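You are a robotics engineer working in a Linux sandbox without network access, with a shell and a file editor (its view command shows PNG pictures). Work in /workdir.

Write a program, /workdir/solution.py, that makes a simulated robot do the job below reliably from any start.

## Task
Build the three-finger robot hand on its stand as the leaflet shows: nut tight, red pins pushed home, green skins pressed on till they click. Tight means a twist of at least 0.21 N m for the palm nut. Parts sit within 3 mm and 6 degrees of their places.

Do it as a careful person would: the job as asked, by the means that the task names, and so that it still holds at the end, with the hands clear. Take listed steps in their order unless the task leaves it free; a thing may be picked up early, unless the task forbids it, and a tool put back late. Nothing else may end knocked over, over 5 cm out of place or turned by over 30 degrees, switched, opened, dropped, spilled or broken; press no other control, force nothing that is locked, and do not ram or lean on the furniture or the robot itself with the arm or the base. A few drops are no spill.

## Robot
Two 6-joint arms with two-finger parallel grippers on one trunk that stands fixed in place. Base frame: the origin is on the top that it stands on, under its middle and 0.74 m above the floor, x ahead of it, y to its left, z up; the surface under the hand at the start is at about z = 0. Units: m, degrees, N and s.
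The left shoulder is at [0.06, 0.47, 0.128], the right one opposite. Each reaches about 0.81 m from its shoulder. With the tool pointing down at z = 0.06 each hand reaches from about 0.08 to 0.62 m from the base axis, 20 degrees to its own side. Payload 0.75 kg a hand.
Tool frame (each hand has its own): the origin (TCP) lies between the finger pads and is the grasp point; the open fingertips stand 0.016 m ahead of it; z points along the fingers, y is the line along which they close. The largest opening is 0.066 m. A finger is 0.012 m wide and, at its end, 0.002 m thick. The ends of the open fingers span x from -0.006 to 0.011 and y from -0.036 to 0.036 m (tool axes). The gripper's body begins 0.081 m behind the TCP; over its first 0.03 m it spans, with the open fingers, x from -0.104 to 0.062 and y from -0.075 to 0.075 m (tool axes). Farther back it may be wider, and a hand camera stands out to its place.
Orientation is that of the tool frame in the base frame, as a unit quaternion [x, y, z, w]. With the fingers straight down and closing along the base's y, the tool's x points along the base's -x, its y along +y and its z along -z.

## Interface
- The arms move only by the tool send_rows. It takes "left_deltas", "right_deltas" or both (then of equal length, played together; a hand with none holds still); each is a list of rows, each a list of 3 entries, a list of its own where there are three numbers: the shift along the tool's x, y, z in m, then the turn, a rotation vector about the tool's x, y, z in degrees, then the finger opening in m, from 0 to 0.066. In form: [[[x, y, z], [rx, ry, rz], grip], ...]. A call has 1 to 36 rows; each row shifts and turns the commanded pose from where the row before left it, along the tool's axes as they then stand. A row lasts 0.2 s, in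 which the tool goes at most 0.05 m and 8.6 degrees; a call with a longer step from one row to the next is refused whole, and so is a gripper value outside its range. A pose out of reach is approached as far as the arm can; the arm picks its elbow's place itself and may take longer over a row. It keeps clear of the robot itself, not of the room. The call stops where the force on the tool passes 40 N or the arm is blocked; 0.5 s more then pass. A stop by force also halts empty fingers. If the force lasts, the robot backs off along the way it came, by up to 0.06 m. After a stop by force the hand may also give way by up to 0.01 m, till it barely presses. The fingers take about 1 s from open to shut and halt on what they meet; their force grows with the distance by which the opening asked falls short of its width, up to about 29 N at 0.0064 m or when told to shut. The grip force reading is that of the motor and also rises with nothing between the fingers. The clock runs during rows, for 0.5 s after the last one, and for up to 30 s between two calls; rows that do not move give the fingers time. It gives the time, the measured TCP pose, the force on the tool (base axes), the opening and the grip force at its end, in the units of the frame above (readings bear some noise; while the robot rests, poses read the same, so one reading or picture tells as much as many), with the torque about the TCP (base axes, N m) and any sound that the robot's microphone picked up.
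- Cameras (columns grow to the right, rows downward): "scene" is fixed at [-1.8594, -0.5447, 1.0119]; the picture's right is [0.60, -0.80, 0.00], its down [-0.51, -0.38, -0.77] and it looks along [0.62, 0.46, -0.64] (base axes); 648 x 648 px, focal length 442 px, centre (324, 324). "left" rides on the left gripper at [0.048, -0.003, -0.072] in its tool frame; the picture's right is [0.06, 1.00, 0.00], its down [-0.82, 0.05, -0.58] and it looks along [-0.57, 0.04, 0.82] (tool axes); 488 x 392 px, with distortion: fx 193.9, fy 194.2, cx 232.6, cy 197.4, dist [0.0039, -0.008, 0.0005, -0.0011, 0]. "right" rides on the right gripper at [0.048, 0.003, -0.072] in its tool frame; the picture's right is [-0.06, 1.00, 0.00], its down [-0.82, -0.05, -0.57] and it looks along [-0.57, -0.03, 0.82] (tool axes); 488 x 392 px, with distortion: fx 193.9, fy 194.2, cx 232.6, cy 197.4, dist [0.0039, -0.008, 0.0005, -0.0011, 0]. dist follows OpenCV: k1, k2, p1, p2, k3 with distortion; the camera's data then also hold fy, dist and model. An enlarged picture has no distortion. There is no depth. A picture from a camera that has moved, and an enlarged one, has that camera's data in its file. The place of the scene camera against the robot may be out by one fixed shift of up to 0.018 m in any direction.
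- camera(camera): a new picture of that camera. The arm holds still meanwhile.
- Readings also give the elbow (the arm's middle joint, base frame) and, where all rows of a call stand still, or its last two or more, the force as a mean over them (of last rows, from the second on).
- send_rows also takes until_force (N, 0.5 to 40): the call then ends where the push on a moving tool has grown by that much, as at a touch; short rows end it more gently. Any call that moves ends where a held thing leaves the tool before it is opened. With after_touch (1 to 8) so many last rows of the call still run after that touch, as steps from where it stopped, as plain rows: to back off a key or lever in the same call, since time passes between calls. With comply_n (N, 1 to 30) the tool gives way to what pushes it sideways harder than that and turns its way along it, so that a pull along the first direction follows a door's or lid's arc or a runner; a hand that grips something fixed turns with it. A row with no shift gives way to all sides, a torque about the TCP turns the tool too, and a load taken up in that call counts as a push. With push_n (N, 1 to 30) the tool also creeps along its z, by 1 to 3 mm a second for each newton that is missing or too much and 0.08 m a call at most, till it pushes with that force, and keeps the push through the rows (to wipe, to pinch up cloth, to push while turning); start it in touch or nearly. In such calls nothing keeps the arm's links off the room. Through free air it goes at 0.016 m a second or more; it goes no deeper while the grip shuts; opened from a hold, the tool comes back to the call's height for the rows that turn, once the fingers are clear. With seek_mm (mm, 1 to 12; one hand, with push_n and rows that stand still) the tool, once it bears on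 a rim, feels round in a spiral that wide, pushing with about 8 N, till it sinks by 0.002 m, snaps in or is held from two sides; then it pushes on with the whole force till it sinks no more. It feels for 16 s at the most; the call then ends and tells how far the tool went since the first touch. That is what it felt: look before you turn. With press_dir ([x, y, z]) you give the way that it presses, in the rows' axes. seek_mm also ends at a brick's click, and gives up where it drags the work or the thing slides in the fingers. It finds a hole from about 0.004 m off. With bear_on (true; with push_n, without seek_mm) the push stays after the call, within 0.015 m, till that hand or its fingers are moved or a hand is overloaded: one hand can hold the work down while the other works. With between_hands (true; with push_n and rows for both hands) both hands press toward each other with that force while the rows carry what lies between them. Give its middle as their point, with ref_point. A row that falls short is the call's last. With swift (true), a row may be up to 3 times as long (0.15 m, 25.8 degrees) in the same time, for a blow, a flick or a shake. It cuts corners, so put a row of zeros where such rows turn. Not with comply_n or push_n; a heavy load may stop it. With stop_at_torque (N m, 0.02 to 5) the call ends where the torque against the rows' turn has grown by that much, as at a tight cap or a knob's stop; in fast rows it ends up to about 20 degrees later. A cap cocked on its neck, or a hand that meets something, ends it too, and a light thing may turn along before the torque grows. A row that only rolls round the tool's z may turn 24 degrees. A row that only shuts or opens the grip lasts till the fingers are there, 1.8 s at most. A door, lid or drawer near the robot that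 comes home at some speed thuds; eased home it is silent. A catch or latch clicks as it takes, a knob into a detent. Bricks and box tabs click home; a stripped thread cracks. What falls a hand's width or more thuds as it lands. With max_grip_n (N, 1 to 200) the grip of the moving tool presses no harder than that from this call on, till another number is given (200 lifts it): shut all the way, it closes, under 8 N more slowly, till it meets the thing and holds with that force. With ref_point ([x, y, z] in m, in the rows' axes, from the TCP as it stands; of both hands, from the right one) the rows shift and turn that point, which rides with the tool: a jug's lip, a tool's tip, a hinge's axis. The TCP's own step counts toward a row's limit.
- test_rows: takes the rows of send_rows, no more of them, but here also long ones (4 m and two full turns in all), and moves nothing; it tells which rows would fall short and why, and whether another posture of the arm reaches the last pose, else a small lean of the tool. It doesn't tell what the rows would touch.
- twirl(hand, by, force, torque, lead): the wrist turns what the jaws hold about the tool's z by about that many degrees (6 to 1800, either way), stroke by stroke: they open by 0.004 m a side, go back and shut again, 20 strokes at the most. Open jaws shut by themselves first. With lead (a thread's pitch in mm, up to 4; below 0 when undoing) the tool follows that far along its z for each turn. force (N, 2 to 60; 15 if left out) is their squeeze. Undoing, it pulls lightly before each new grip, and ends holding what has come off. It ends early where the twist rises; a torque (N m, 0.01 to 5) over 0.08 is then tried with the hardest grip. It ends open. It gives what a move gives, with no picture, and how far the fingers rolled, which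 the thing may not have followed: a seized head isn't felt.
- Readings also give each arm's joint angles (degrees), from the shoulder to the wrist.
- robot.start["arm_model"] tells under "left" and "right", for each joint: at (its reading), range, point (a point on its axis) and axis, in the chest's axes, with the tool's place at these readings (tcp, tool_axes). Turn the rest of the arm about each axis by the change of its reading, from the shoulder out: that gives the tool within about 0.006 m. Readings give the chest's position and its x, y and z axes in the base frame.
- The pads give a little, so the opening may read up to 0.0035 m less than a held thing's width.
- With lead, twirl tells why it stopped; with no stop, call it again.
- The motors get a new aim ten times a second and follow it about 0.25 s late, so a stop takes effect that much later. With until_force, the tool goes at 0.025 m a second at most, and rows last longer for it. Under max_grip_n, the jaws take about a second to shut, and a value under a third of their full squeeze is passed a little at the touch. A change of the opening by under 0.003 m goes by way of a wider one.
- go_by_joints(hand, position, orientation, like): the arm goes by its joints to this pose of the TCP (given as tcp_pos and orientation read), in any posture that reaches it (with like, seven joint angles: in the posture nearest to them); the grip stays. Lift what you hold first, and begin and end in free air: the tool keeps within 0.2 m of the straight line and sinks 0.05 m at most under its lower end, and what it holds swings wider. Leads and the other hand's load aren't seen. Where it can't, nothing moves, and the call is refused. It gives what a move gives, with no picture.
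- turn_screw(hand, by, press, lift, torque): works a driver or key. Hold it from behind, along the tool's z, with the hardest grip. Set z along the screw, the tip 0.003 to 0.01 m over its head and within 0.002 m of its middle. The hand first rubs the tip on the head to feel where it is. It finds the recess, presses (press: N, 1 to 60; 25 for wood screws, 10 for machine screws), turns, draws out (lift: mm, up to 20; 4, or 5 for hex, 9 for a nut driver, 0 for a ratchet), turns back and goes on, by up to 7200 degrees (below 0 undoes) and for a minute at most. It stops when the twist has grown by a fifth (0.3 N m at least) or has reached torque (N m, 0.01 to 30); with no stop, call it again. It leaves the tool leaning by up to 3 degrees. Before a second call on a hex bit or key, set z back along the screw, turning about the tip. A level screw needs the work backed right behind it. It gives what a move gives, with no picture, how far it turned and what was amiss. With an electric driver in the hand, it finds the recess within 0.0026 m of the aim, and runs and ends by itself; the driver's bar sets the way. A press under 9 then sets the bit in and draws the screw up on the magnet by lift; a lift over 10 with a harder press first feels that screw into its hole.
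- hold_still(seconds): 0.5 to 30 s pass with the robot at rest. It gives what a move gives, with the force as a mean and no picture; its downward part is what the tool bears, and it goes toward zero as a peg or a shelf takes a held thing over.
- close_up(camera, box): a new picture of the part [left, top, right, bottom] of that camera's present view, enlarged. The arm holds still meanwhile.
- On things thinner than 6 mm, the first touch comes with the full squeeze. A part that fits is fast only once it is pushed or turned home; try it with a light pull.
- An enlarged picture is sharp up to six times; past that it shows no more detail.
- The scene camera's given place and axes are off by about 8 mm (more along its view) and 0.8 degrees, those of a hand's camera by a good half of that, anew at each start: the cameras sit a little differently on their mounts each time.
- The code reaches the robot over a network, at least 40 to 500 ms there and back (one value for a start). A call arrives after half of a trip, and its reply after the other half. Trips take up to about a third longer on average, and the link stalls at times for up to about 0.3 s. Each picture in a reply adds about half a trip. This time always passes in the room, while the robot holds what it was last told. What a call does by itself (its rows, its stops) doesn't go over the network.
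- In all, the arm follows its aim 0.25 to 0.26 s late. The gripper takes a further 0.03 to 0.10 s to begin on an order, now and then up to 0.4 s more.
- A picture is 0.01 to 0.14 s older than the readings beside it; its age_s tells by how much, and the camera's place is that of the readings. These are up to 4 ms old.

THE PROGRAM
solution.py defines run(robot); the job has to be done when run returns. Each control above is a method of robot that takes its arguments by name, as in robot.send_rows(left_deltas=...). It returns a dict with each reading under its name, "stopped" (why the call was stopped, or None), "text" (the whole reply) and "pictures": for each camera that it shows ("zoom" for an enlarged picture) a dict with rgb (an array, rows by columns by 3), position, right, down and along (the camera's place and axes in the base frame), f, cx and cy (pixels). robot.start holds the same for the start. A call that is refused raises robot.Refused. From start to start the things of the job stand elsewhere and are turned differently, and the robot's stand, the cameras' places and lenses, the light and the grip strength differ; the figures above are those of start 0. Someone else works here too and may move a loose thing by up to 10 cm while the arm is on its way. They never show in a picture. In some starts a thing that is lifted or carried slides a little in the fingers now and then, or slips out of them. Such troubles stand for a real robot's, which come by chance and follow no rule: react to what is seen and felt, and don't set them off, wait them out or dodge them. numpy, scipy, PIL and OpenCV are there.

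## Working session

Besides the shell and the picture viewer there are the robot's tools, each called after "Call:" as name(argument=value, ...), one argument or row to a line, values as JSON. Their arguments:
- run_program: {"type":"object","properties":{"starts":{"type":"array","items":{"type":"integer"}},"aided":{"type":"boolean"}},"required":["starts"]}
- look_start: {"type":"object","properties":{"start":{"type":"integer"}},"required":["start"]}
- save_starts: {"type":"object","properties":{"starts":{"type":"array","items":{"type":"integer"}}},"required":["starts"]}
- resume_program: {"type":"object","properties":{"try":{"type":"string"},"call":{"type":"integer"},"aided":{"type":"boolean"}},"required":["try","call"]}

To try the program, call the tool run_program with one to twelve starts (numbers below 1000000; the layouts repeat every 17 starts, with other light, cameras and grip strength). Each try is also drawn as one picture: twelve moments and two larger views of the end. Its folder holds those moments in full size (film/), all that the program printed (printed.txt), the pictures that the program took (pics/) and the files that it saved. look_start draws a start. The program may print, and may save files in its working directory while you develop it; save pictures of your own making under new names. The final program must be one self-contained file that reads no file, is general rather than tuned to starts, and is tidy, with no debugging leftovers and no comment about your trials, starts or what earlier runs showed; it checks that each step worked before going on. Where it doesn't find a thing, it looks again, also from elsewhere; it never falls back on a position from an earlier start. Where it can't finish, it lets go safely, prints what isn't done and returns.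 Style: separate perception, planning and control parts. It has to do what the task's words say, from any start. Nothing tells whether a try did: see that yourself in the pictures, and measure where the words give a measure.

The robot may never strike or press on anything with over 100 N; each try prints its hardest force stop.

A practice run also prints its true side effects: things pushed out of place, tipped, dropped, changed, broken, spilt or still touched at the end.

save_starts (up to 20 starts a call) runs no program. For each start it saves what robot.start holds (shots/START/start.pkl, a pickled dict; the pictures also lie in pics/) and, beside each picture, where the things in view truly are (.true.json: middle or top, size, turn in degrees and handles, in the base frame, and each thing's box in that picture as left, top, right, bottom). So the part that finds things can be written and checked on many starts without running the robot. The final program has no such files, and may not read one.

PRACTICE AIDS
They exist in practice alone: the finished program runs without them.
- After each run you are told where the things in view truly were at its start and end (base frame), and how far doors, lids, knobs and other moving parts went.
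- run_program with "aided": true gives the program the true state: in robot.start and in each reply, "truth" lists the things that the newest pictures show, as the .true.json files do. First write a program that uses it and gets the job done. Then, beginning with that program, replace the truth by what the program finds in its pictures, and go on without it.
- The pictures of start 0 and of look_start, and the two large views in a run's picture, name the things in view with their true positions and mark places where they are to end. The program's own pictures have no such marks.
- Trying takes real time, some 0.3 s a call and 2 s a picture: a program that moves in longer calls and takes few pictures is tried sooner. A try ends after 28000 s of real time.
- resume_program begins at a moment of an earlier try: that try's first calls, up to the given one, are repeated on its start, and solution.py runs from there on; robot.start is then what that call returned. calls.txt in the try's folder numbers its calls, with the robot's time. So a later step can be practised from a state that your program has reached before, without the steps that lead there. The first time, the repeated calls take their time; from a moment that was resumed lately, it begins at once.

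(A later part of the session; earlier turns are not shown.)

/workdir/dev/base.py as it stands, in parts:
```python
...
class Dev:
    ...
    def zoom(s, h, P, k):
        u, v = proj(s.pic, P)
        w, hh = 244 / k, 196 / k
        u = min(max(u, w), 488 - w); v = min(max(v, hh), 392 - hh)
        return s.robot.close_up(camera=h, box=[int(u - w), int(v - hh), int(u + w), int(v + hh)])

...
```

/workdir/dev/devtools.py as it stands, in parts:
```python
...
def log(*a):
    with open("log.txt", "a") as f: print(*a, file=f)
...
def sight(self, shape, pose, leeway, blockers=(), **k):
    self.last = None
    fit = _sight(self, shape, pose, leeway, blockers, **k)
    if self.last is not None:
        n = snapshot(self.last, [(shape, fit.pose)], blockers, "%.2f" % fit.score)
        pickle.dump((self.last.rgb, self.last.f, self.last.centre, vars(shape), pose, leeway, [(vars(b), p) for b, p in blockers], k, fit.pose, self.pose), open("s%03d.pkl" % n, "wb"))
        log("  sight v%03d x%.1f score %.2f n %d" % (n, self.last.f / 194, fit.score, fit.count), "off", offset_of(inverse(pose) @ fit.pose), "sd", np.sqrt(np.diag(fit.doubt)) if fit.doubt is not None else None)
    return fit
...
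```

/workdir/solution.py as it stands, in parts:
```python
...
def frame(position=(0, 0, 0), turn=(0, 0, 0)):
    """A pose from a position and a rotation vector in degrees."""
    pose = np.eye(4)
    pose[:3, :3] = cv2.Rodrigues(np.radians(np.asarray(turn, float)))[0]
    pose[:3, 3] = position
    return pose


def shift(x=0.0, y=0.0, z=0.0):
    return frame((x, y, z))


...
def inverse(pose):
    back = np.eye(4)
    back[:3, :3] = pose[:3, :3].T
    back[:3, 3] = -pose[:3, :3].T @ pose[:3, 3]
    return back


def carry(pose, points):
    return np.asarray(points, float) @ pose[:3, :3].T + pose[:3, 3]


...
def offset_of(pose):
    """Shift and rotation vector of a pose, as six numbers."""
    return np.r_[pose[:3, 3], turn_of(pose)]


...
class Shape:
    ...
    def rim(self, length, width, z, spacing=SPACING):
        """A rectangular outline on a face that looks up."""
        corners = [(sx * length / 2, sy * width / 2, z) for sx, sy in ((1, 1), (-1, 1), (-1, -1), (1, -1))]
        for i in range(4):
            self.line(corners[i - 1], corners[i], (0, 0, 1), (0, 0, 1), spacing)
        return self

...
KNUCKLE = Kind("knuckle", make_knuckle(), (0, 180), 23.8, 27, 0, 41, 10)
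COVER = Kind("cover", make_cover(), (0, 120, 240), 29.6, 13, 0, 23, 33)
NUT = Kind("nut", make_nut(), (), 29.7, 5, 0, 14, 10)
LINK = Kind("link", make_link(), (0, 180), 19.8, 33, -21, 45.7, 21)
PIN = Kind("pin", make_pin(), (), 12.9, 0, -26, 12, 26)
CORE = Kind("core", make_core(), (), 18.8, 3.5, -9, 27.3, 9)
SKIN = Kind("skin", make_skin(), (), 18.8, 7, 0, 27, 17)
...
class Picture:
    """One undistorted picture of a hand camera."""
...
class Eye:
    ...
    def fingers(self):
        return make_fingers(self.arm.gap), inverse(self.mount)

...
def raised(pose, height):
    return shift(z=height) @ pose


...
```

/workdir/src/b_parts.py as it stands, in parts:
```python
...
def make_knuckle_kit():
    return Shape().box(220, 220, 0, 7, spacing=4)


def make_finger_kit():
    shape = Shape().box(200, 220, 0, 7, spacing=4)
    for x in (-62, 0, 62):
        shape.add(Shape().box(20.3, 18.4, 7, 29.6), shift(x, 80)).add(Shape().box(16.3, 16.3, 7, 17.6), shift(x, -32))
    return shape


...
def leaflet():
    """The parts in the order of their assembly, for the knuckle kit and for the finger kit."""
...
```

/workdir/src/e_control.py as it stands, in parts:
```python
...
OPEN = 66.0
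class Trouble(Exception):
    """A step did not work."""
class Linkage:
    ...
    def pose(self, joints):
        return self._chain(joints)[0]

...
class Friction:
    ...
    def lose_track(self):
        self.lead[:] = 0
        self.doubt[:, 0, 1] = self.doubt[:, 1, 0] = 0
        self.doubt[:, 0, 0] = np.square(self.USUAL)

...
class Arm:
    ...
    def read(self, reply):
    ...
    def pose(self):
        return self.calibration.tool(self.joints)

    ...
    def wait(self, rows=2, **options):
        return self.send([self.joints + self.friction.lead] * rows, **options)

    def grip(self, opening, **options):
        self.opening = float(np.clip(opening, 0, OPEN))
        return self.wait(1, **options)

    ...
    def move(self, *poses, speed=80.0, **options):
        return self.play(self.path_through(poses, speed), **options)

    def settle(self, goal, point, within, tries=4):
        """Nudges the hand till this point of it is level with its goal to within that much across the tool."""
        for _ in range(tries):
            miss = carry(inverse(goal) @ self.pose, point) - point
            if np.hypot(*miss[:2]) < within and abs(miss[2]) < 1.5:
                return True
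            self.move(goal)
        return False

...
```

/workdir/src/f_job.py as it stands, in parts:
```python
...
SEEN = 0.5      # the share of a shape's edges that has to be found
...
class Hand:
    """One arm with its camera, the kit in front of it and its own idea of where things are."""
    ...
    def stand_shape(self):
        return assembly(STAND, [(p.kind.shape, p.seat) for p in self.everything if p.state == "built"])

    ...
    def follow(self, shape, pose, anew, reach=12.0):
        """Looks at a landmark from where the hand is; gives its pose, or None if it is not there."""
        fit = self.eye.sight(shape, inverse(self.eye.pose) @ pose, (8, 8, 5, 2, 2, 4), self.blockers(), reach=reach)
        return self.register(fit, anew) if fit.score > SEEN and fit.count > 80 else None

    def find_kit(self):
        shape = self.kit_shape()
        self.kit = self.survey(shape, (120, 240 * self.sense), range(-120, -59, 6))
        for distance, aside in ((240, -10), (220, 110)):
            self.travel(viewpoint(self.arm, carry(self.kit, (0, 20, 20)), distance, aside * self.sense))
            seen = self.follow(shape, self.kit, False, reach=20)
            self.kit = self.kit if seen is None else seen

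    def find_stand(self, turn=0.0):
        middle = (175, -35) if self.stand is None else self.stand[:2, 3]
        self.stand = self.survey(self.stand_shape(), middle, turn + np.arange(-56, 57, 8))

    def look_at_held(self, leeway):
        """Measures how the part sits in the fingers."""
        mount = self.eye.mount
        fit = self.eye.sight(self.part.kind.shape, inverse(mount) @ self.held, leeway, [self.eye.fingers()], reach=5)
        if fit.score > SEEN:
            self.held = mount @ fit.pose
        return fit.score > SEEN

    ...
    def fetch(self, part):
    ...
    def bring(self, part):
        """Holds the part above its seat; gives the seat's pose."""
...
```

View /workdir/runs/014_start1/film.png

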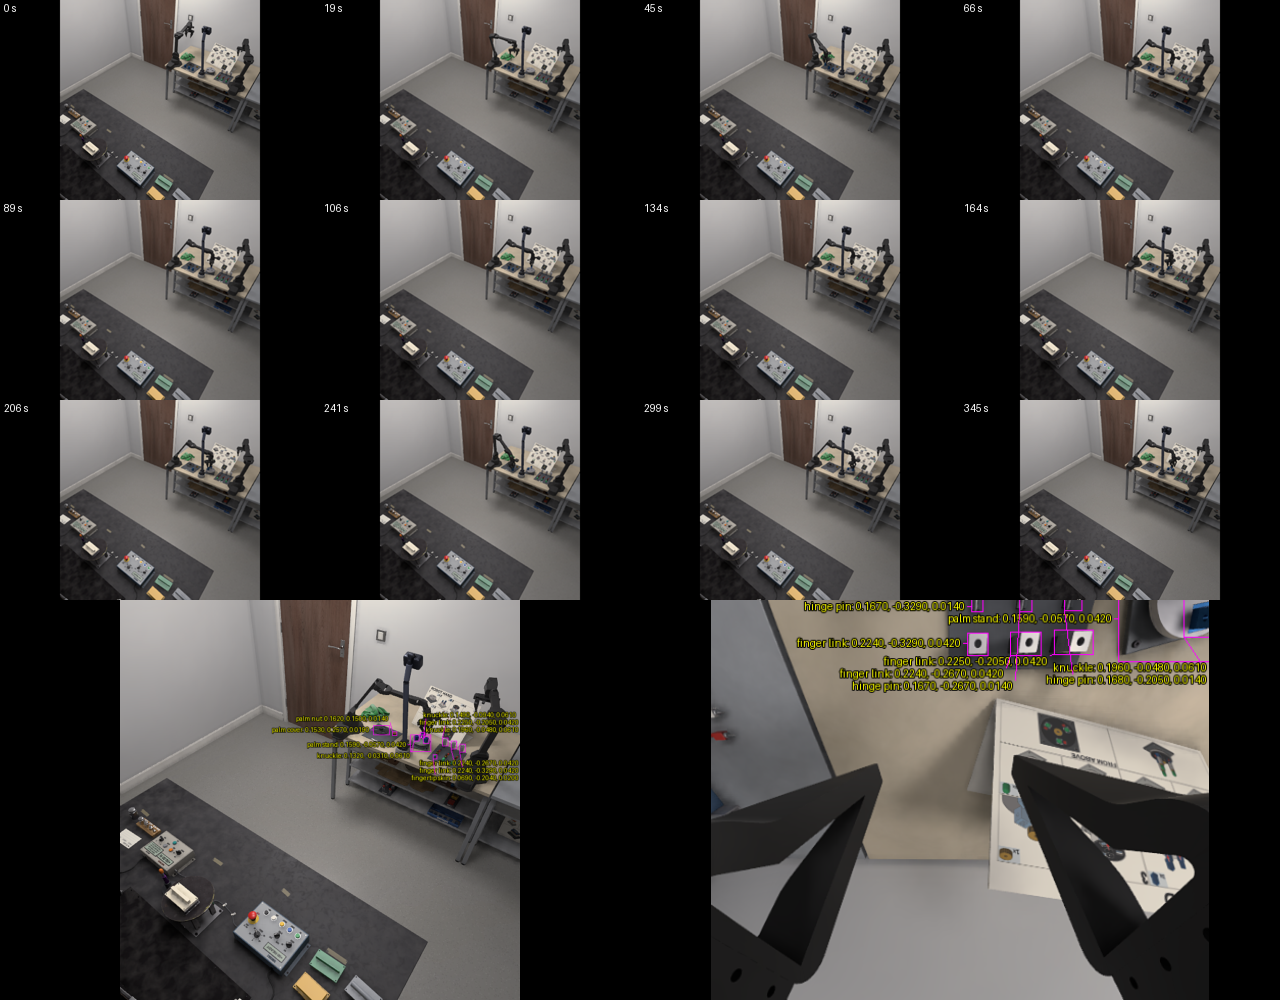

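```bash
cd /workdir && ls; ls start0/pics; ls shots | head -50 | tr '\n' ' '; grep -v "^    t" runs/014_start1/log.txt | cut -c1-200 | tail -40; ls runs/004_start0/pics | head -80 | tr '\n' ' '
```

```text
__pycache__
all_truth.txt
dev
pics
runs
shots
solution.py
src
start0
000_left.json
000_left.png
000_right.json
000_right.png
000_scene.json
000_scene.png
0 1 10 11 12 13 14 15 16 2 3 4 5 6 7 8 9   sight v022 x2.0 score 0.90 n 485 off [-0.39  1.29 -0.83 -0.01  0.11  0.06] sd [0.09 0.09 0.12 0.1  0.11 0.07]
  sight v023 x4.6 score 0.81 n 223 off [-0.01  0.16 -0.05  0.29  0.03  0.03] sd [0.05 0.05 0.11 0.08 0.08 0.14]
  sight v024 x1.8 score 0.90 n 443 off [ 0.1   0.23  0.11 -0.04  0.12  0.05] sd [0.09 0.09 0.12 0.1  0.11 0.07]
TRIAL (np.float64(0.4053206563644187), np.float64(-0.6897210780629492), 0) before [ 0.71 -0.55 15.62 -0.28 -0.11 -0.09] after [ 0.91 -0.55  9.43 -0.28 -0.11  0.04] [ 1.1 -5.4 11.9]
  sight v025 x4.7 score 0.80 n 223 off [-0.   -0.03 -0.   -0.04 -0.01 -0.04] sd [0.05 0.05 0.11 0.08 0.08 0.14]
  sight v026 x1.7 score 0.93 n 428 off [ 0.16  0.03  0.18  0.06 -0.01 -0.07] sd [0.09 0.09 0.11 0.09 0.11 0.07]
TRIAL (np.float64(-1.0694252451476367), np.float64(-0.7391411536647905), 0) before [-0.37 -0.93 13.17  0.05 -0.05 -0.1 ] after [ 0.29 -0.57  7.41 -0.2  -0.08  0.07] [ 0.5 -2.2  2.7]
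  sight v027 x4.6 score 0.84 n 223 off [-0.    0.   -0.02 -0.02  0.01  0.  ] sd [0.05 0.05 0.11 0.08 0.08 0.14]
  sight v028 x1.7 score 0.89 n 419 off [ 0.04  0.   -0.11 -0.09  0.11  0.03] sd [0.1  0.09 0.11 0.1  0.12 0.08]
TRIAL (np.float64(-0.4335706949413625), np.float64(1.7470021329374683), 0) before [-1.85  1.05 11.67  0.36  0.52  0.01] after [-0.34  0.12  8.1  -0.15 -0.14  0.04] [  3.1 -15.7   0.2]
  sight v029 x4.6 score 0.84 n 223 off [-0.01  0.03 -0.    0.05  0.02  0.02] sd [0.05 0.05 0.11 0.08 0.08 0.14]
  sight v030 x1.8 score 0.92 n 443 off [ 0.03  0.2   0.03  0.09 -0.07  0.03] sd [0.1  0.09 0.11 0.09 0.11 0.07]
TRIAL (np.float64(2.3132191587131645), np.float64(0.6395444658210702), 0) before [ 1.21  1.9  12.26 -0.27 -0.01 -0.14] after [ 1.46  0.65  9.67 -0.35 -0.22  0.02] [ 0.5 -1.4  8.2]
  sight v031 x4.6 score 0.89 n 224 off [-0.05  0.09 -0.07  0.08  0.1   0.  ] sd [0.04 0.05 0.11 0.08 0.08 0.14]
  sight v032 x1.7 score 0.92 n 431 off [ 0.1  -0.46 -0.11 -0.13 -0.01 -0.01] sd [0.1  0.09 0.11 0.09 0.12 0.08]
TRIAL (0, 0, 0) before [-0.13 -0.19 11.93 -0.01 -0.09  0.02] after [-0.08 -0.57  7.27 -0.22 -0.01  0.04] [ 1.1 -2.4  3.6]
END [ 0.53 -0.58  0.47 -0.21 -0.01  0.07] [ 0.4 -3.4 12.5]
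  sight v033 x2.0 score 0.87 n 755 off [-0.38  0.36 -0.2   0.33 -0.15  0.07] sd [0.08 0.08 0.1  0.08 0.08 0.06]
  sight v034 x4.6 score 0.83 n 185 off [-0.64  1.34  0.26 -0.09  0.07  0.56] sd [0.09 0.09 0.19 0.14 0.1  0.21]
  sight v035 x4.0 score 0.82 n 185 off [-0.12 -0.05  0.28  0.01 -0.03  0.06] sd [0.08 0.1  0.1  0.16 0.14 0.24]
HELD [  11.58   -0.05   41.02   -0.04 -160.09   -0.39]
  sight v036 x2.0 score 0.80 n 547 off [-0.23 -1.54  0.62  0.08  0.22  0.05] sd [0.08 0.1  0.08 0.07 0.07 0.05]
  sight v037 x4.0 score 0.88 n 185 off [ 0.07 -0.28 -0.22 -0.47  0.22 -0.24] sd [0.08 0.1  0.1  0.16 0.13 0.23]
  sight v038 x1.6 score 0.78 n 503 off [ 0.66  1.17 -0.02  0.3  -0.11  0.07] sd [0.09 0.1  0.06 0.08 0.07 0.06]
TRIAL (np.float64(-0.1702041283141169), np.float64(-0.7816844342219127), 0) before [ 0.32 -1.17  9.97 -0.17  0.05  0.08] after [ 0.67 -0.48  9.09 -0.04 -0.19  0.02] [0.4 2.7 8.4]
  sight v039 x4.0 score 0.86 n 185 off [-0.04  0.01  0.05  0.02 -0.03 -0.01] sd [0.08 0.1  0.1  0.15 0.13 0.23]
  sight v040 x1.5 score 0.79 n 556 off [ 0.18 -0.49 -0.13 -0.1  -0.04  0.14] sd [0.09 0.1  0.06 0.08 0.07 0.05]
TRIAL (np.float64(0.6311908573336787), np.float64(1.1364849764156038), 0) before [-1.12  1.86 11.75  0.32  0.11  0.03] after [ 0.64  1.88 10.13  0.21 -0.56  0.26] [ 1.7 -6.3 12.3]
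  sight v041 x4.0 score 0.84 n 185 off [-0.26  0.18  0.07  0.36  0.47 -0.01] sd [0.08 0.11 0.1  0.17 0.13 0.24]
  sight v042 x1.6 score 0.80 n 578 off [-0.21  0.37 -0.07  0.18  0.16 -0.16] sd [0.08 0.09 0.06 0.07 0.07 0.05]
TRIAL (np.float64(-0.5030634823808187), np.float64(-1.7282728756463441), 0) before [ 1.94 -0.75 11.77 -0.07 -0.03 -0.19] after [ 4.17 -0.15 10.45  0.   -0.67 -0.09] [ 1.2 -2.4 11.4]
  sight v043 x4.0 score 0.85 n 185 off [ 0.    0.12  0.07  0.21 -0.12  0.21] sd [0.08 0.1  0.1  0.15 0.14 0.24]
  sight v044 x1.5 score 0.82 n 541 off [ 0.1  -0.38  0.07 -0.13 -0.04  0.12] sd [0.09 0.1  0.06 0.08 0.08 0.05]
TRIAL (np.float64(0.28457969908054664), np.float64(2.383068273229121), 0) before [-2.95 -0.1  10.35  0.06  0.05  0.18] after [-1.55  0.53 10.29  0.18 -0.35  0.28] [0.2 1.4 6.3]
  sight v045 x4.0 score 0.85 n 185 off [-0.06  0.06 -0.01  0.09  0.14 -0.01] sd [0.08 0.1  0.1  0.16 0.14 0.24]
  sight v046 x1.5 score 0.79 n 568 off [-0.28 -0.2   0.13  0.18  0.07 -0.05] sd [0.09 0.09 0.06 0.07 0.07 0.05]
TRIAL (0, 0, 0) before [-0.07  0.25 13.15  0.06 -0.02 -0.01] after [ 0.62  0.68  9.67  0.07 -0.19  0.08] [ 2.6  0.9 11.2]
SEEK [ 0.85 -0.24 -0.08  0.38 -1.14  0.19]
END [ 1.03  0.   -0.12  0.27 -1.48  0.17] [ 0.2  5.1 10.2]
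  sight v047 x1.9 score 0.73 n 644 off [-0.09  0.54  0.11  0.02 -0.01 -0.14] sd [0.08 0.1  0.07 0.07 0.07 0.05]
000_left.json 000_left.png 000_right.json 000_right.png 000_scene.json 000_scene.png 003_right.json 003_right.png 004_zoom.json 004_zoom.png 007_right.json 007_right.png 008_zoom.json 008_zoom.png 010_right.json 010_right.png 011_zoom.json 011_zoom.png 014_right.json 014_right.png 015_zoom.json 015_zoom.png 017_right.json 017_right.png 018_zoom.json 018_zoom.png 
```

```bash
cd /workdir && python3 -c "
import cv2,glob,numpy as np
fs=sorted(glob.glob('runs/004_start0/pics/*zoom.png'))+sorted(glob.glob('runs/003_start0/pics/*zoom.png'))
print(fs)
ims=[cv2.resize(cv2.imread(f),(366,294)) for f in fs][:16]
while len(ims)%4: ims.append(np.zeros_like(ims[0]))
cv2.imwrite('/tmp/m.png',np.vstack([np.hstack(ims[i:i+4]) for i in range(0,len(ims),4)]))
"; ls pics | head -30
```

```text
['runs/004_start0/pics/004_zoom.png', 'runs/004_start0/pics/008_zoom.png', 'runs/004_start0/pics/011_zoom.png', 'runs/004_start0/pics/015_zoom.png', 'runs/004_start0/pics/018_zoom.png', 'runs/003_start0/pics/004_zoom.png', 'runs/003_start0/pics/005_zoom.png', 'runs/003_start0/pics/006_zoom.png', 'runs/003_start0/pics/007_zoom.png', 'runs/003_start0/pics/009_zoom.png', 'runs/003_start0/pics/010_zoom.png', 'runs/003_start0/pics/011_zoom.png', 'runs/003_start0/pics/012_zoom.png', 'runs/003_start0/pics/013_zoom.png', 'runs/003_start0/pics/014_zoom.png', 'runs/003_start0/pics/015_zoom.png', 'runs/003_start0/pics/016_zoom.png']
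```

View /tmp/m.png

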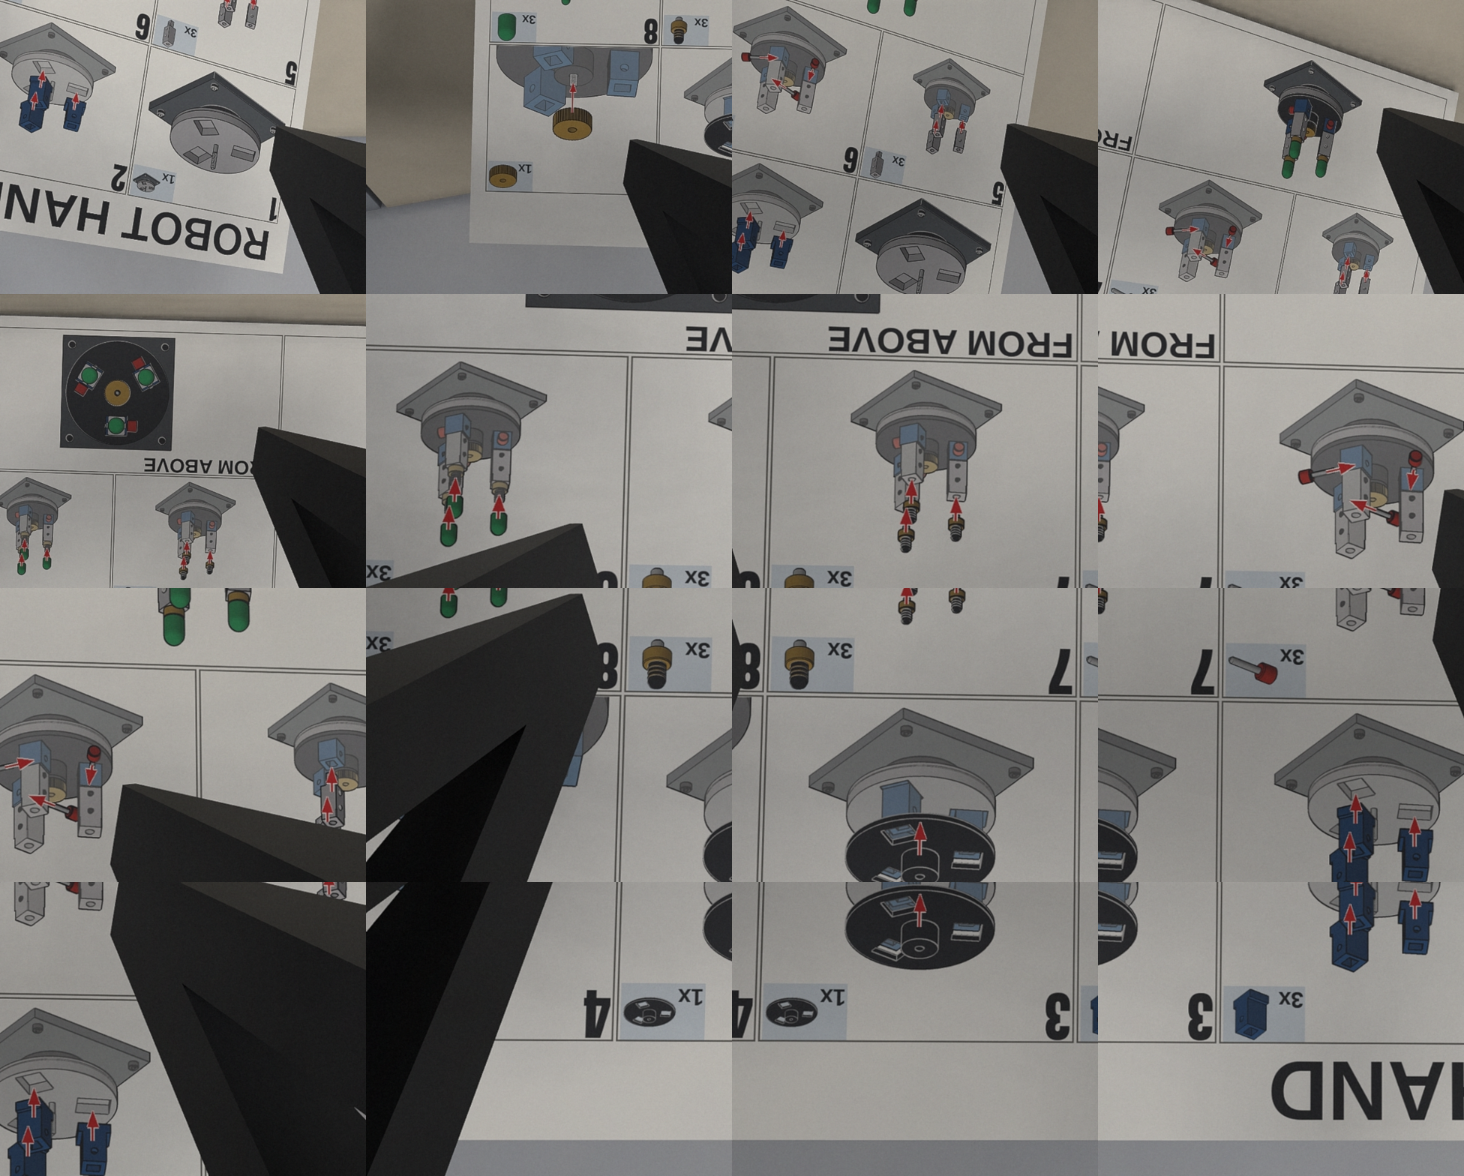

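```bash
cd /workdir && cat >> src/f_job.py <<'EOF'

    # ---- fitting ----

    def misfit(self, seat):
        """The held part's offset from its seat, in the seat's frame."""
        return offset_of(inverse(seat) @ self.arm.pose @ self.held)

    def tool_over(self, seat, gap):
        return seat @ shift(z=gap) @ inverse(self.held)

    def push_to(self, seat, gap, speed=10.0):
        self.arm.move(self.tool_over(seat, gap), speed=speed, free=False, ease=False)
        return self.misfit(seat)[2]

    def aim(self, part, turn):
        """Brings the part to just short of its first touch, by what the camera sees from close by."""
        arm, kind = self.arm, part.kind
        arm.move(self.tool_over(self.stand @ turn, kind.plunge + 9), speed=50)
        seen = self.follow(self.stand_shape(), self.stand, False, reach=5)
        if seen is not None:
            self.stand = seen
        seat = self.stand @ turn
        arm.move(self.tool_over(seat, kind.plunge + 3), speed=30)
        arm.settle(self.tool_over(seat, kind.plunge + 3), carry(self.held, (0, 0, kind.foot)), 0.4, 6)
        return seat

    def enter(self, part, seat):
        """Starts the part into its seat, feeling for the way where it lands on the rim."""
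        plunge = part.kind.plunge
        if self.push_to(seat, plunge - 7, speed=8) > plunge - 2.5:
            self.arm.seek(-seat[:3, 2], 10, 3)
        return self.misfit(seat)[2] < plunge - 2.5

    def press(self, part, seat):
        gap = self.push_to(seat, -4, speed=15)
        if gap > 1.2:
            self.arm.seek(-seat[:3, 2], 14, 2)
            gap = self.push_to(seat, -4)
        return gap < 1.2

    def release(self, part):
        arm = self.arm
        arm.move(arm.pose, free=False)
        arm.grip(arm.gap + 10)
        self.part, part.state = None, "built"
        arm.move(arm.pose @ shift(z=-30), raised(arm.pose @ shift(z=-30), 15), speed=40)

    def inspect(self, part):
        """The part's offset from its seat as the camera sees it, or None."""
        part.state = "held"
        rest = self.stand_shape()
        part.state = "built"
        seen = self.follow(self.stand_shape(), self.stand, True, reach=6)
        if seen is None:
            return None
        self.stand, back = seen, inverse(self.eye.pose)
        seat = back @ self.stand @ part.seat
        leeway = (2, 2, 4, 3, 3, 3 if part.kind.turns else 0.01)
        fit = self.eye.sight(part.kind.shape, seat, leeway, [self.eye.fingers(), (rest, back @ self.stand)], reach=5)
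        return offset_of(inverse(seat) @ fit.pose) if fit.score > SEEN else None
EOF
python3 - <<'EOF'
import re
p='/workdir/src/e_control.py'
s=open(p).read()
s=s.replace('''    def settle(self, goal''','''    def seek(self, direction, force, width):
        """Presses this way and feels round in a spiral till what is held sinks in."""
        self.wait(3, push_n=force, seek_mm=width, press_dir=(self.pose[:3, :3].T @ direction).tolist())

    def twirl(self, angle, pitch, torque):
        reply = self.read(self.robot.twirl(hand=self.side, by=angle, lead=pitch, torque=torque))
        self.opening = min(self.gap, OPEN)
        self.friction.lose_track()
        return reply

    def settle(self, goal''')
open(p,'w').write(s)
EOF
cat >> dev/devtools.py <<'EOF'

import io, base64, zlib
class Counted:
    def __init__(self, robot, n=0):
        self._r, self.n, self.start, self.Refused = robot, n, robot.start, robot.Refused
    def __getattr__(self, name):
        f = getattr(self._r, name)
        def g(**k):
            r = f(**k); self.n += 1
            if name not in ("send_rows", "close_up", "camera"):
                extra = [l for l in r["text"].split("\n") if not l.startswith(("left", "right", "chest", "clock", "truth"))]
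                log("  CALL", self.n, name, k, r.get("stopped"), " | ".join(extra)[:600])
            return r
        return g
KINDS = {k.name: k for k in (KNUCKLE, COVER, NUT, LINK, PIN, CORE, SKIN)}
def checkpoint(robot, obj, parts, name):
    class P(pickle.Pickler):
        def persistent_id(self, o):
            if o is robot: return ("robot",)
            if isinstance(o, type) and globals().get(o.__name__) is o and o is not Rotation: return ("class", o.__name__)
            if isinstance(o, Kind): return ("kind", o.name)
            if isinstance(o, Part): return ("part", [p is o for p in parts].index(True), {k: v for k, v in vars(o).items() if k not in ("kind", "seat", "slot")})
            if isinstance(o, Picture): return ("lens", o.f, o.centre, o.size)
            if isinstance(o, dict) and "pictures" in o: return ("reply",)
    b = io.BytesIO(); P(b).dump(obj)
    open("ck_%s_%d.bin" % (name, robot.n), "wb").write(zlib.compress(b.getvalue()))
    log("CHECKPOINT", name, robot.n)
def restore(robot, blob, parts):
    class U(pickle.Unpickler):
        def persistent_load(self, i):
            if i[0] == "robot": return robot
            if i[0] == "class": return globals()[i[1]]
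            if i[0] == "kind": return KINDS[i[1]]
            if i[0] == "part": vars(parts[i[1]]).update(i[2]); return parts[i[1]]
            if i[0] == "reply": return robot.start
            p = Picture.__new__(Picture); p.f, p.centre, p.size = i[1:]; return p
    return U(io.BytesIO(zlib.decompress(base64.b64decode(blob)))).load()
def truth_of(h, name=None):
    r = h.robot.camera(camera="scene") if hasattr(h, "robot") else h.arm.robot.camera(camera="scene")
    return [(t["name"], t.get("middle") or t.get("top"), t.get("turn")) for t in r.get("truth", []) if name is None or name in t["name"]]
RESUME = None
EOF
cat > dev/build.sh <<'EOF'
#!/bin/bash
# build.sh [files...] [runs/X/ck_name_N.bin]
cd /workdir; cat src/*.py > solution.py
for f in "$@"; do
  case $f in
    *.bin) n=${f##*_}; echo "RESUME = (${n%.bin}, '$(base64 -w0 $f)')" >> solution.py;;
    *) cat $f >> solution.py;;
  esac
done
python3 -m py_compile solution.py && echo built
EOF
python3 -c "
import json; t=json.load(open('/workdir/shots/1/pics/000_scene.true.json')); print(type(t)); x=t if isinstance(t,list) else t[list(t)[0]]; print(str(x)[:900])"; tail -5 runs/014_start1/calls.txt | cut -c1-200
```

```text
<class 'dict'>
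0.0
200 338.4 s send_rows
201 340.0 s send_rows
202 341.5 s send_rows
203 344.4 s send_rows
204 344.6 s close_up
```

```bash
cd /workdir && python3 -c "
import json; t=json.load(open('/workdir/shots/1/pics/000_scene.true.json')); print({k:str(v)[:700] for k,v in t.items()})"; head -5 runs/014_start1/calls.txt; cat runs/014_start1/printed.txt | tail -20 | cut -c1-300
```

```text
{'time_s': '0.0', 'things': "[{'name': 'palm stand', 'centre': [0.159, -0.057, 0.042], 'size': [0.13, 0.13, 0.083], 'yaw': -75.0, 'tilt': 0, 'foot_top_z': [0.0, 0.083], 'box': [470, 218, 503, 245]}, {'name': 'palm cover', 'centre': [0.153, 0.257, 0.019], 'size': [0.12, 0.12, 0.023], 'yaw': -94.0, 'tilt': 0, 'foot_top_z': [0.007, 0.03], 'box': [410, 203, 436, 218]}, {'name': 'knuckle', 'centre': [0.055, 0.292, 0.028], 'size': [0.03, 0.024, 0.041], 'yaw': -94.0, 'tilt': 0, 'foot_top_z': [0.007, 0.048], 'box': [401, 208, 410, 220]}, {'name': 'finger link', 'centre': [0.225, -0.205, 0.042], 'size': [0.022, 0.02, 0.067], 'yaw': -90.0, 'tilt': 0, 'foot_top_z': [0.008, 0.075], 'box': [522, 223, 531, 236]}, {'name': 'hinge pin'"}
1 6.1 s send_rows
2 6.3 s close_up
3 11.9 s send_rows
4 12.1 s close_up
5 19.0 s send_rows
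```

```bash
cd /workdir && sed -i 's/^def truth_of.*$/def truth_of(robot, name=None):/; s/^    r = h.robot.camera(camera="scene").*$/    r = robot.camera(camera="scene")/; s/^    return \[(t\["name"\], t.get("middle").*$/    return [(t["name"], t["centre"], t["yaw"], t["tilt"], t["foot_top_z"]) for t in r.get("truth", []) if name is None or name in t["name"]]/' dev/devtools.py && tail -5 dev/devtools.py && cat > dev/exp.py <<'EOF'

def put(h, part):
    log("PART", part.kind.name)
    h.fetch(part)
    log("HELD", offset_of(h.held))
    turn = h.bring(part)
    for attempt in range(3):
        seat = h.aim(part, turn)
        log("AIMED", h.misfit(seat))
        ok = h.enter(part, seat)
        log("ENTER", ok, h.misfit(seat), h.arm.force)
        if ok:
            ok = h.press(part, seat)
            log("PRESS", ok, h.misfit(seat), h.arm.force)
        if ok: break
        h.arm.move(h.tool_over(seat, part.kind.plunge + 15), speed=20, free=False)
        h.look_at_held((0.7, 0.7, 0.7, 1.5, 1.5, 1.5 if part.kind.turns else 0.01))
    else:
        raise Trouble("no go")
    h.release(part)
    log("INSPECT", h.inspect(part))

def run(robot):
    palm, digits = leaflet()
    parts = palm + digits
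    if RESUME:
        robot = Counted(robot, RESUME[0])
        L, R = restore(robot, RESUME[1], parts)
    else:
        robot = Counted(robot)
        L = Hand(robot, "left", palm, make_knuckle_kit(), parts)
        R = Hand(robot, "right", digits, make_finger_kit(), parts)
        L.find_kit(); L.find_stand()
    for part in palm[:4]:
        if part.state != "built":
            put(L, part)
            checkpoint(robot, (L, R), parts, part.kind.name)
    nut = palm[4]
    L.fetch(nut)
    turn = L.bring(nut)
    seat = L.aim(nut, turn)
    log("AIMED", L.misfit(seat))
    checkpoint(robot, (L, R), parts, "nutaimed")
    log("PUSH", L.push_to(seat, 3, 8), L.misfit(seat), L.arm.force)
    log(truth_of(robot, "nut"))
EOF
dev/build.sh dev/devtools.py dev/exp.py
```

```text
    return U(io.BytesIO(zlib.decompress(base64.b64decode(blob)))).load()
def truth_of(robot, name=None):
    r = robot.camera(camera="scene")
    return [(t["name"], t["centre"], t["yaw"], t["tilt"], t["foot_top_z"]) for t in r.get("truth", []) if name is None or name in t["name"]]
RESUME = None
built
```

Call:
run_program(
  starts=[0,1,2,3],
  aided=true,
)

```text
start 0: the program crashed; ended at 141 s after 65 calls; force stops 0; side effects: none; picture: runs/015_start0/film.png
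truly, at the start (base frame, m): palm stand middle [0.183, -0.051, 0.042], turned -82.0 degrees; palm cover middle [0.128, 0.25, 0.019], turned -93.0 degrees; knuckle middle [0.03, 0.283, 0.028], turned -93.0 degrees; finger link middle [0.2, -0.202, 0.042], turned -91.0 degrees; hinge pin middle [0.143, -0.201, 0.014], turned -91.0 degrees; knuckle middle [0.027, 0.217, 0.028], turned -93.0 degrees; finger link middle [0.199, -0.264, 0.042], turned -91.0 degrees; hinge pin middle [0.142, -0.263, 0.014], turned -91.0 degrees; knuckle middle [0.024, 0.151, 0.028], turned -93.0 degrees; finger link middle [0.197, -0.326, 0.042], turned -91.0 degrees; hinge pin middle [0.14, -0.325, 0.014], turned -91.0 degrees; fingertip skin middle [0.043, -0.26, 0.02], turned -91.0 degrees; fingertip skin middle [0.041, -0.322, 0.02], turned -91.0 degrees; backdrop cloth middle [0.324, 0.408, 0.02], its own corners [[0.223, 0.483, 0.005], [0.269, 0.387, 0.001], [0.374, 0.317, 0.001], [0.364, 0.528, 0.001]], 28% lying open; robot hand leaflet middle [0.451, -0.154, 0.133], turned -108.0 degrees; finger kit board middle [0.119, -0.262, 0.015], turned -91.0 degrees
truly, at the end (base frame, m): palm stand middle [0.183, -0.051, 0.042], turned -82.0 degrees; palm cover middle [0.128, 0.25, 0.019], turned -93.0 degrees; knuckle middle [0.22, -0.045, 0.061], turned -172.0 degrees; finger link middle [0.2, -0.202, 0.042], turned -91.0 degrees; hinge pin middle [0.143, -0.201, 0.014], turned -91.0 degrees; knuckle middle [0.16, -0.021, 0.061], turned -52.0 degrees; finger link middle [0.199, -0.264, 0.042], turned -91.0 degrees; hinge pin middle [0.142, -0.263, 0.014], turned -91.0 degrees; knuckle middle [0.024, 0.151, 0.028], turned -93.0 degrees; finger link middle [0.197, -0.326, 0.042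], turned -91.0 degrees; hinge pin middle [0.14, -0.325, 0.014], turned -91.0 degrees; fingertip skin middle [0.043, -0.26, 0.02], turned -91.0 degrees; fingertip skin middle [0.041, -0.322, 0.02], turned -91.0 degrees; knuckle kit board middle [0.089, 0.214, 0.008], turned -93.0 degrees; finger kit board middle [0.119, -0.262, 0.015], turned -91.0 degrees; robot hand leaflet middle [0.451, -0.154, 0.133], turned -108.0 degrees
Traceback (most recent call last):
  File "solution.py", line 1309, in run
    put(L, part)
    ~~~^^^^^^^^^
  File "solution.py", line 1277, in put
    h.fetch(part)
    ~~~~~~~^^^^^^
  File "solution.py", line 1095, in fetch
    self.travel(raised(resting @ grasp, 45))
    ~~~~~~~~~~~^^^^^^^^^^^^^^^^^^^^^^^^^^^^^
  File "solution.py", line 1039, in travel
    self.arm.travel(tool, self.skyline() + below + 12)
    ~~~~~~~~~~~~~~~^^^^^^^^^^^^^^^^^^^^^^^^^^^^^^^^^^^
  File "solution.py", line 991, in travel
    return self.play(path)
           ~~~~~~~~~^^^^^^
  File "solution.py", line 937, in play
    went = self.send(commands + commands[-1:] * int(np.clip(2 + pace / 1.5, 2, 7)) + [path[-1]] * ease, **options)
  File "solution.py", line 1227, in send
    went = _send(self, commands, **k)
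  File "solution.py", line 914, in send
    reply = self.read(self.robot.send_rows(**{self.side + "_deltas": rows[first:first + 36]}, **options))
                      ~~~~~~~~~~~~~~~~~~~~^^^^^^^^^^^^^^^^^^^^^^^^^^^^^^^^^^^^^^^^^^^^^^^^^^^^^^^^^^^^^^
  File "solution.py", line 1241, in g
    r = f(**k); self.n += 1
Refused: row 11 steps farther than a row can; nothing moved

start 1: the program crashed; ended at 248 s after 109 calls; force stops 0; side effects: rh cover is still touched; picture: runs/015_start1/film.png
truly, at the start (base frame, m): palm stand middle [0.159, -0.057, 0.042], turned -75.0 degrees; palm cover middle [0.153, 0.257, 0.019], turned -94.0 degrees; knuckle middle [0.055, 0.292, 0.028], turned -94.0 degrees; finger link middle [0.225, -0.205, 0.042], turned -90.0 degrees; hinge pin middle [0.168, -0.205, 0.014], turned -90.0 degrees; knuckle middle [0.05, 0.227, 0.028], turned -94.0 degrees; finger link middle [0.224, -0.267, 0.042], turned -90.0 degrees; hinge pin middle [0.167, -0.267, 0.014], turned -90.0 degrees; knuckle middle [0.045, 0.161, 0.028], turned -94.0 degrees; finger link middle [0.224, -0.329, 0.042], turned -90.0 degrees; hinge pin middle [0.167, -0.329, 0.014], turned -90.0 degrees; palm nut middle [0.162, 0.15, 0.014], turned -94.0 degrees; fingertip skin middle [0.069, -0.204, 0.02], turned -90.0 degrees; fingertip skin middle [0.068, -0.266, 0.02], turned -90.0 degrees; fingertip skin middle [0.068, -0.328, 0.02], turned -90.0 degrees; backdrop cloth middle [0.324, 0.408, 0.02], its own corners [[0.223, 0.483, 0.005], [0.269, 0.387, 0.001], [0.374, 0.317, 0.001], [0.364, 0.528, 0.001]], 28% lying open
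truly, at the end (base frame, m): palm stand middle [0.159, -0.057, 0.042], turned -75.0 degrees; palm cover middle [-0.051, 0.073, 0.233], turned -127.0 degrees; knuckle middle [0.196, -0.048, 0.061], turned -165.0 degrees; finger link middle [0.225, -0.205, 0.042], turned -90.0 degrees; hinge pin middle [0.168, -0.205, 0.014], turned -90.0 degrees; knuckle middle [0.132, -0.03, 0.061], turned -46.0 degrees; finger link middle [0.224, -0.267, 0.042], turned -90.0 degrees; hinge pin middle [0.167, -0.267, 0.014], turned -90.0 degrees; sensor core middle [0.112, -0.267, 0.026], turned -90.0 degrees; knuckle middle [0.149, -0.094, 0.061], turned -105.0 degrees; finger link middle [0.224, -0.329, 0.042], turned -90.0 degrees; hinge pin middle [0.167, -0.329, 0.014], turned -90.0 degrees; palm nut middle [0.162, 0.15, 0.014], turned -94.0 degrees; fingertip skin middle [0.069, -0.204, 0.02], turned -90.0 degrees; fingertip skin middle [0.068, -0.266, 0.02], turned -90.0 degrees; fingertip skin middle [0.068, -0.328, 0.02], turned -90.0 degrees
Traceback (most recent call last):
  File "solution.py", line 1309, in run
    put(L, part)
    ~~~^^^^^^^^^
  File "solution.py", line 1279, in put
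    turn = h.bring(part)
  File "solution.py", line 1122, in bring
    return self.bring(part)
           ~~~~~~~~~~^^^^^^
  File "solution.py", line 1121, in bring
    self.find_stand(heading(self.stand))
    ~~~~~~~~~~~~~~~^^^^^^^^^^^^^^^^^^^^^
  File "solution.py", line 1074, in find_stand
    self.stand = self.survey(self.stand_shape(), middle, turn + np.arange(-56, 57, 8))
                 ~~~~~~~~~~~^^^^^^^^^^^^^^^^^^^^^^^^^^^^^^^^^^^^^^^^^^^^^^^^^^^^^^^^^^
  File "solution.py", line 1050, in survey
    raise Trouble("a kit or the stand is not to be seen")
<run_path>.Trouble: a kit or the stand is not to be seen

start 2: the program crashed; ended at 229 s after 107 calls; force stops 0; side effects: rh cover is still touched; picture: runs/015_start2/film.png
truly, at the start (base frame, m): palm stand middle [0.197, -0.037, 0.042], turned -67.0 degrees; palm cover middle [0.132, 0.238, 0.019], turned -94.0 degrees; knuckle middle [0.034, 0.273, 0.028], turned -94.0 degrees; finger link middle [0.225, -0.216, 0.042], turned -94.0 degrees; hinge pin middle [0.168, -0.212, 0.014], turned -94.0 degrees; knuckle middle [0.03, 0.207, 0.028], turned -94.0 degrees; finger link middle [0.22, -0.278, 0.042], turned -94.0 degrees; hinge pin middle [0.164, -0.274, 0.014], turned -94.0 degrees; knuckle middle [0.026, 0.141, 0.028], turned -94.0 degrees; finger link middle [0.216, -0.34, 0.042], turned -94.0 degrees; hinge pin middle [0.159, -0.336, 0.014], turned -94.0 degrees; backdrop cloth middle [0.324, 0.408, 0.02], its own corners [[0.223, 0.483, 0.005], [0.269, 0.387, 0.001], [0.374, 0.317, 0.001], [0.364, 0.528, 0.001]], 28% lying open; finger kit board middle [0.141, -0.272, 0.015], turned -94.0 degrees; robot hand leaflet middle [0.459, -0.072, 0.133], turned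 -88.0 degrees
truly, at the end (base frame, m): palm stand middle [0.197, -0.037, 0.042], turned -67.0 degrees; palm cover middle [0.152, 0.008, 0.268], turned 165.0 degrees; knuckle middle [0.233, -0.023, 0.061], turned -157.0 degrees; finger link middle [0.225, -0.216, 0.042], turned -94.0 degrees; hinge pin middle [0.168, -0.212, 0.014], turned -94.0 degrees; knuckle middle [0.167, -0.014, 0.061], turned -37.0 degrees; finger link middle [0.22, -0.278, 0.042], turned -94.0 degrees; hinge pin middle [0.164, -0.274, 0.014], turned -94.0 degrees; sensor core middle [0.109, -0.27, 0.026], turned -94.0 degrees; knuckle middle [0.192, -0.075, 0.061], turned -97.0 degrees; finger link middle [0.216, -0.34, 0.042], turned -94.0 degrees; hinge pin middle [0.159, -0.336, 0.014], turned -94.0 degrees; sensor core middle [0.104, -0.332, 0.026], turned -94.0 degrees; palm nut middle [0.143, 0.131, 0.014], turned -94.0 degrees; fingertip skin middle [0.069, -0.205, 0.02], turned -94.0 degrees; fingertip skin middle [0.065, -0.267, 0.02], turned -94.0 degrees
Traceback (most recent call last):
  File "solution.py", line 1309, in run
    put(L, part)
    ~~~^^^^^^^^^
  File "solution.py", line 1279, in put
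    turn = h.bring(part)
  File "solution.py", line 1121, in bring
    self.find_stand(heading(self.stand))
    ~~~~~~~~~~~~~~~^^^^^^^^^^^^^^^^^^^^^
  File "solution.py", line 1074, in find_stand
    self.stand = self.survey(self.stand_shape(), middle, turn + np.arange(-56, 57, 8))
                 ~~~~~~~~~~~^^^^^^^^^^^^^^^^^^^^^^^^^^^^^^^^^^^^^^^^^^^^^^^^^^^^^^^^^^
  File "solution.py", line 1050, in survey
    raise Trouble("a kit or the stand is not to be seen")
<run_path>.Trouble: a kit or the stand is not to be seen

start 3: the program crashed; ended at 190 s after 95 calls; force stops 0; side effects: rh cover is still touched; picture: runs/015_start3/film.png
truly, at the start (base frame, m): palm stand middle [0.14, -0.01, 0.042], turned -101.0 degrees; palm cover middle [0.155, 0.242, 0.019], turned -94.0 degrees; knuckle middle [0.057, 0.276, 0.028], turned -94.0 degrees; finger link middle [0.206, -0.204, 0.042], turned -90.0 degrees; knuckle middle [0.052, 0.211, 0.028], turned -94.0 degrees; finger link middle [0.206, -0.266, 0.042], turned -90.0 degrees; knuckle middle [0.048, 0.145, 0.028], turned -94.0 degrees; finger link middle [0.206, -0.328, 0.042], turned -90.0 degrees; fingertip skin middle [0.05, -0.203, 0.02], turned -90.0 degrees; fingertip skin middle [0.05, -0.265, 0.02], turned -90.0 degrees; fingertip skin middle [0.05, -0.327, 0.02], turned -90.0 degrees; backdrop cloth middle [0.324, 0.408, 0.02], its own corners [[0.223, 0.483, 0.005], [0.269, 0.387, 0.001], [0.374, 0.317, 0.001], [0.364, 0.528, 0.001]], 28% lying open; finger kit board middle [0.126, -0.266, 0.015], turned -90.0 degrees; robot hand leaflet middle [0.444, -0.072, 0.133], turned -73.0 degrees; knuckle kit board middle [0.114, 0.206, 0.008], turned -94.0 degrees
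truly, at the end (base frame, m): palm stand middle [0.14, -0.011, 0.042], turned -101.0 degrees; palm cover middle [0.056, 0.093, 0.231], turned -138.0 degrees; knuckle middle [0.178, -0.018, 0.061], turned -11.0 degrees; finger link middle [0.206, -0.204, 0.042], turned -90.0 degrees; hinge pin middle [0.149, -0.204, 0.014], turned -90.0 degrees; sensor core middle [0.094, -0.204, 0.026], turned -90.0 degrees; knuckle middle [0.128, 0.025, 0.061], turned -71.0 degrees; finger link middle [0.206, -0.266, 0.042], turned -90.0 degrees; hinge pin middle [0.149, -0.266, 0.014], turned -90.0 degrees; sensor core middle [0.094, -0.266, 0.026], turned -90.0 degrees; knuckle middle [0.115, -0.039, 0.061], turned -131.0 degrees; finger link middle [0.206, -0.328, 0.042], turned -90.0 degrees; palm nut middle [0.165, 0.135, 0.014], turned -94.0 degrees; fingertip skin middle [0.05, -0.203, 0.02], turned -90.0 degrees; fingertip skin middle [0.05, -0.265, 0.02], turned -90.0 degrees; fingertip skin middle [0.05, -0.327, 0.02], turned -90.0 degrees
Traceback (most recent call last):
  File "solution.py", line 1309, in run
    put(L, part)
    ~~~^^^^^^^^^
  File "solution.py", line 1279, in put
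    turn = h.bring(part)
  File "solution.py", line 1121, in bring
    self.find_stand(heading(self.stand))
    ~~~~~~~~~~~~~~~^^^^^^^^^^^^^^^^^^^^^
  File "solution.py", line 1074, in find_stand
    self.stand = self.survey(self.stand_shape(), middle, turn + np.arange(-56, 57, 8))
                 ~~~~~~~~~~~^^^^^^^^^^^^^^^^^^^^^^^^^^^^^^^^^^^^^^^^^^^^^^^^^^^^^^^^^^
  File "solution.py", line 1050, in survey
    raise Trouble("a kit or the stand is not to be seen")
<run_path>.Trouble: a kit or the stand is not to be seen
```

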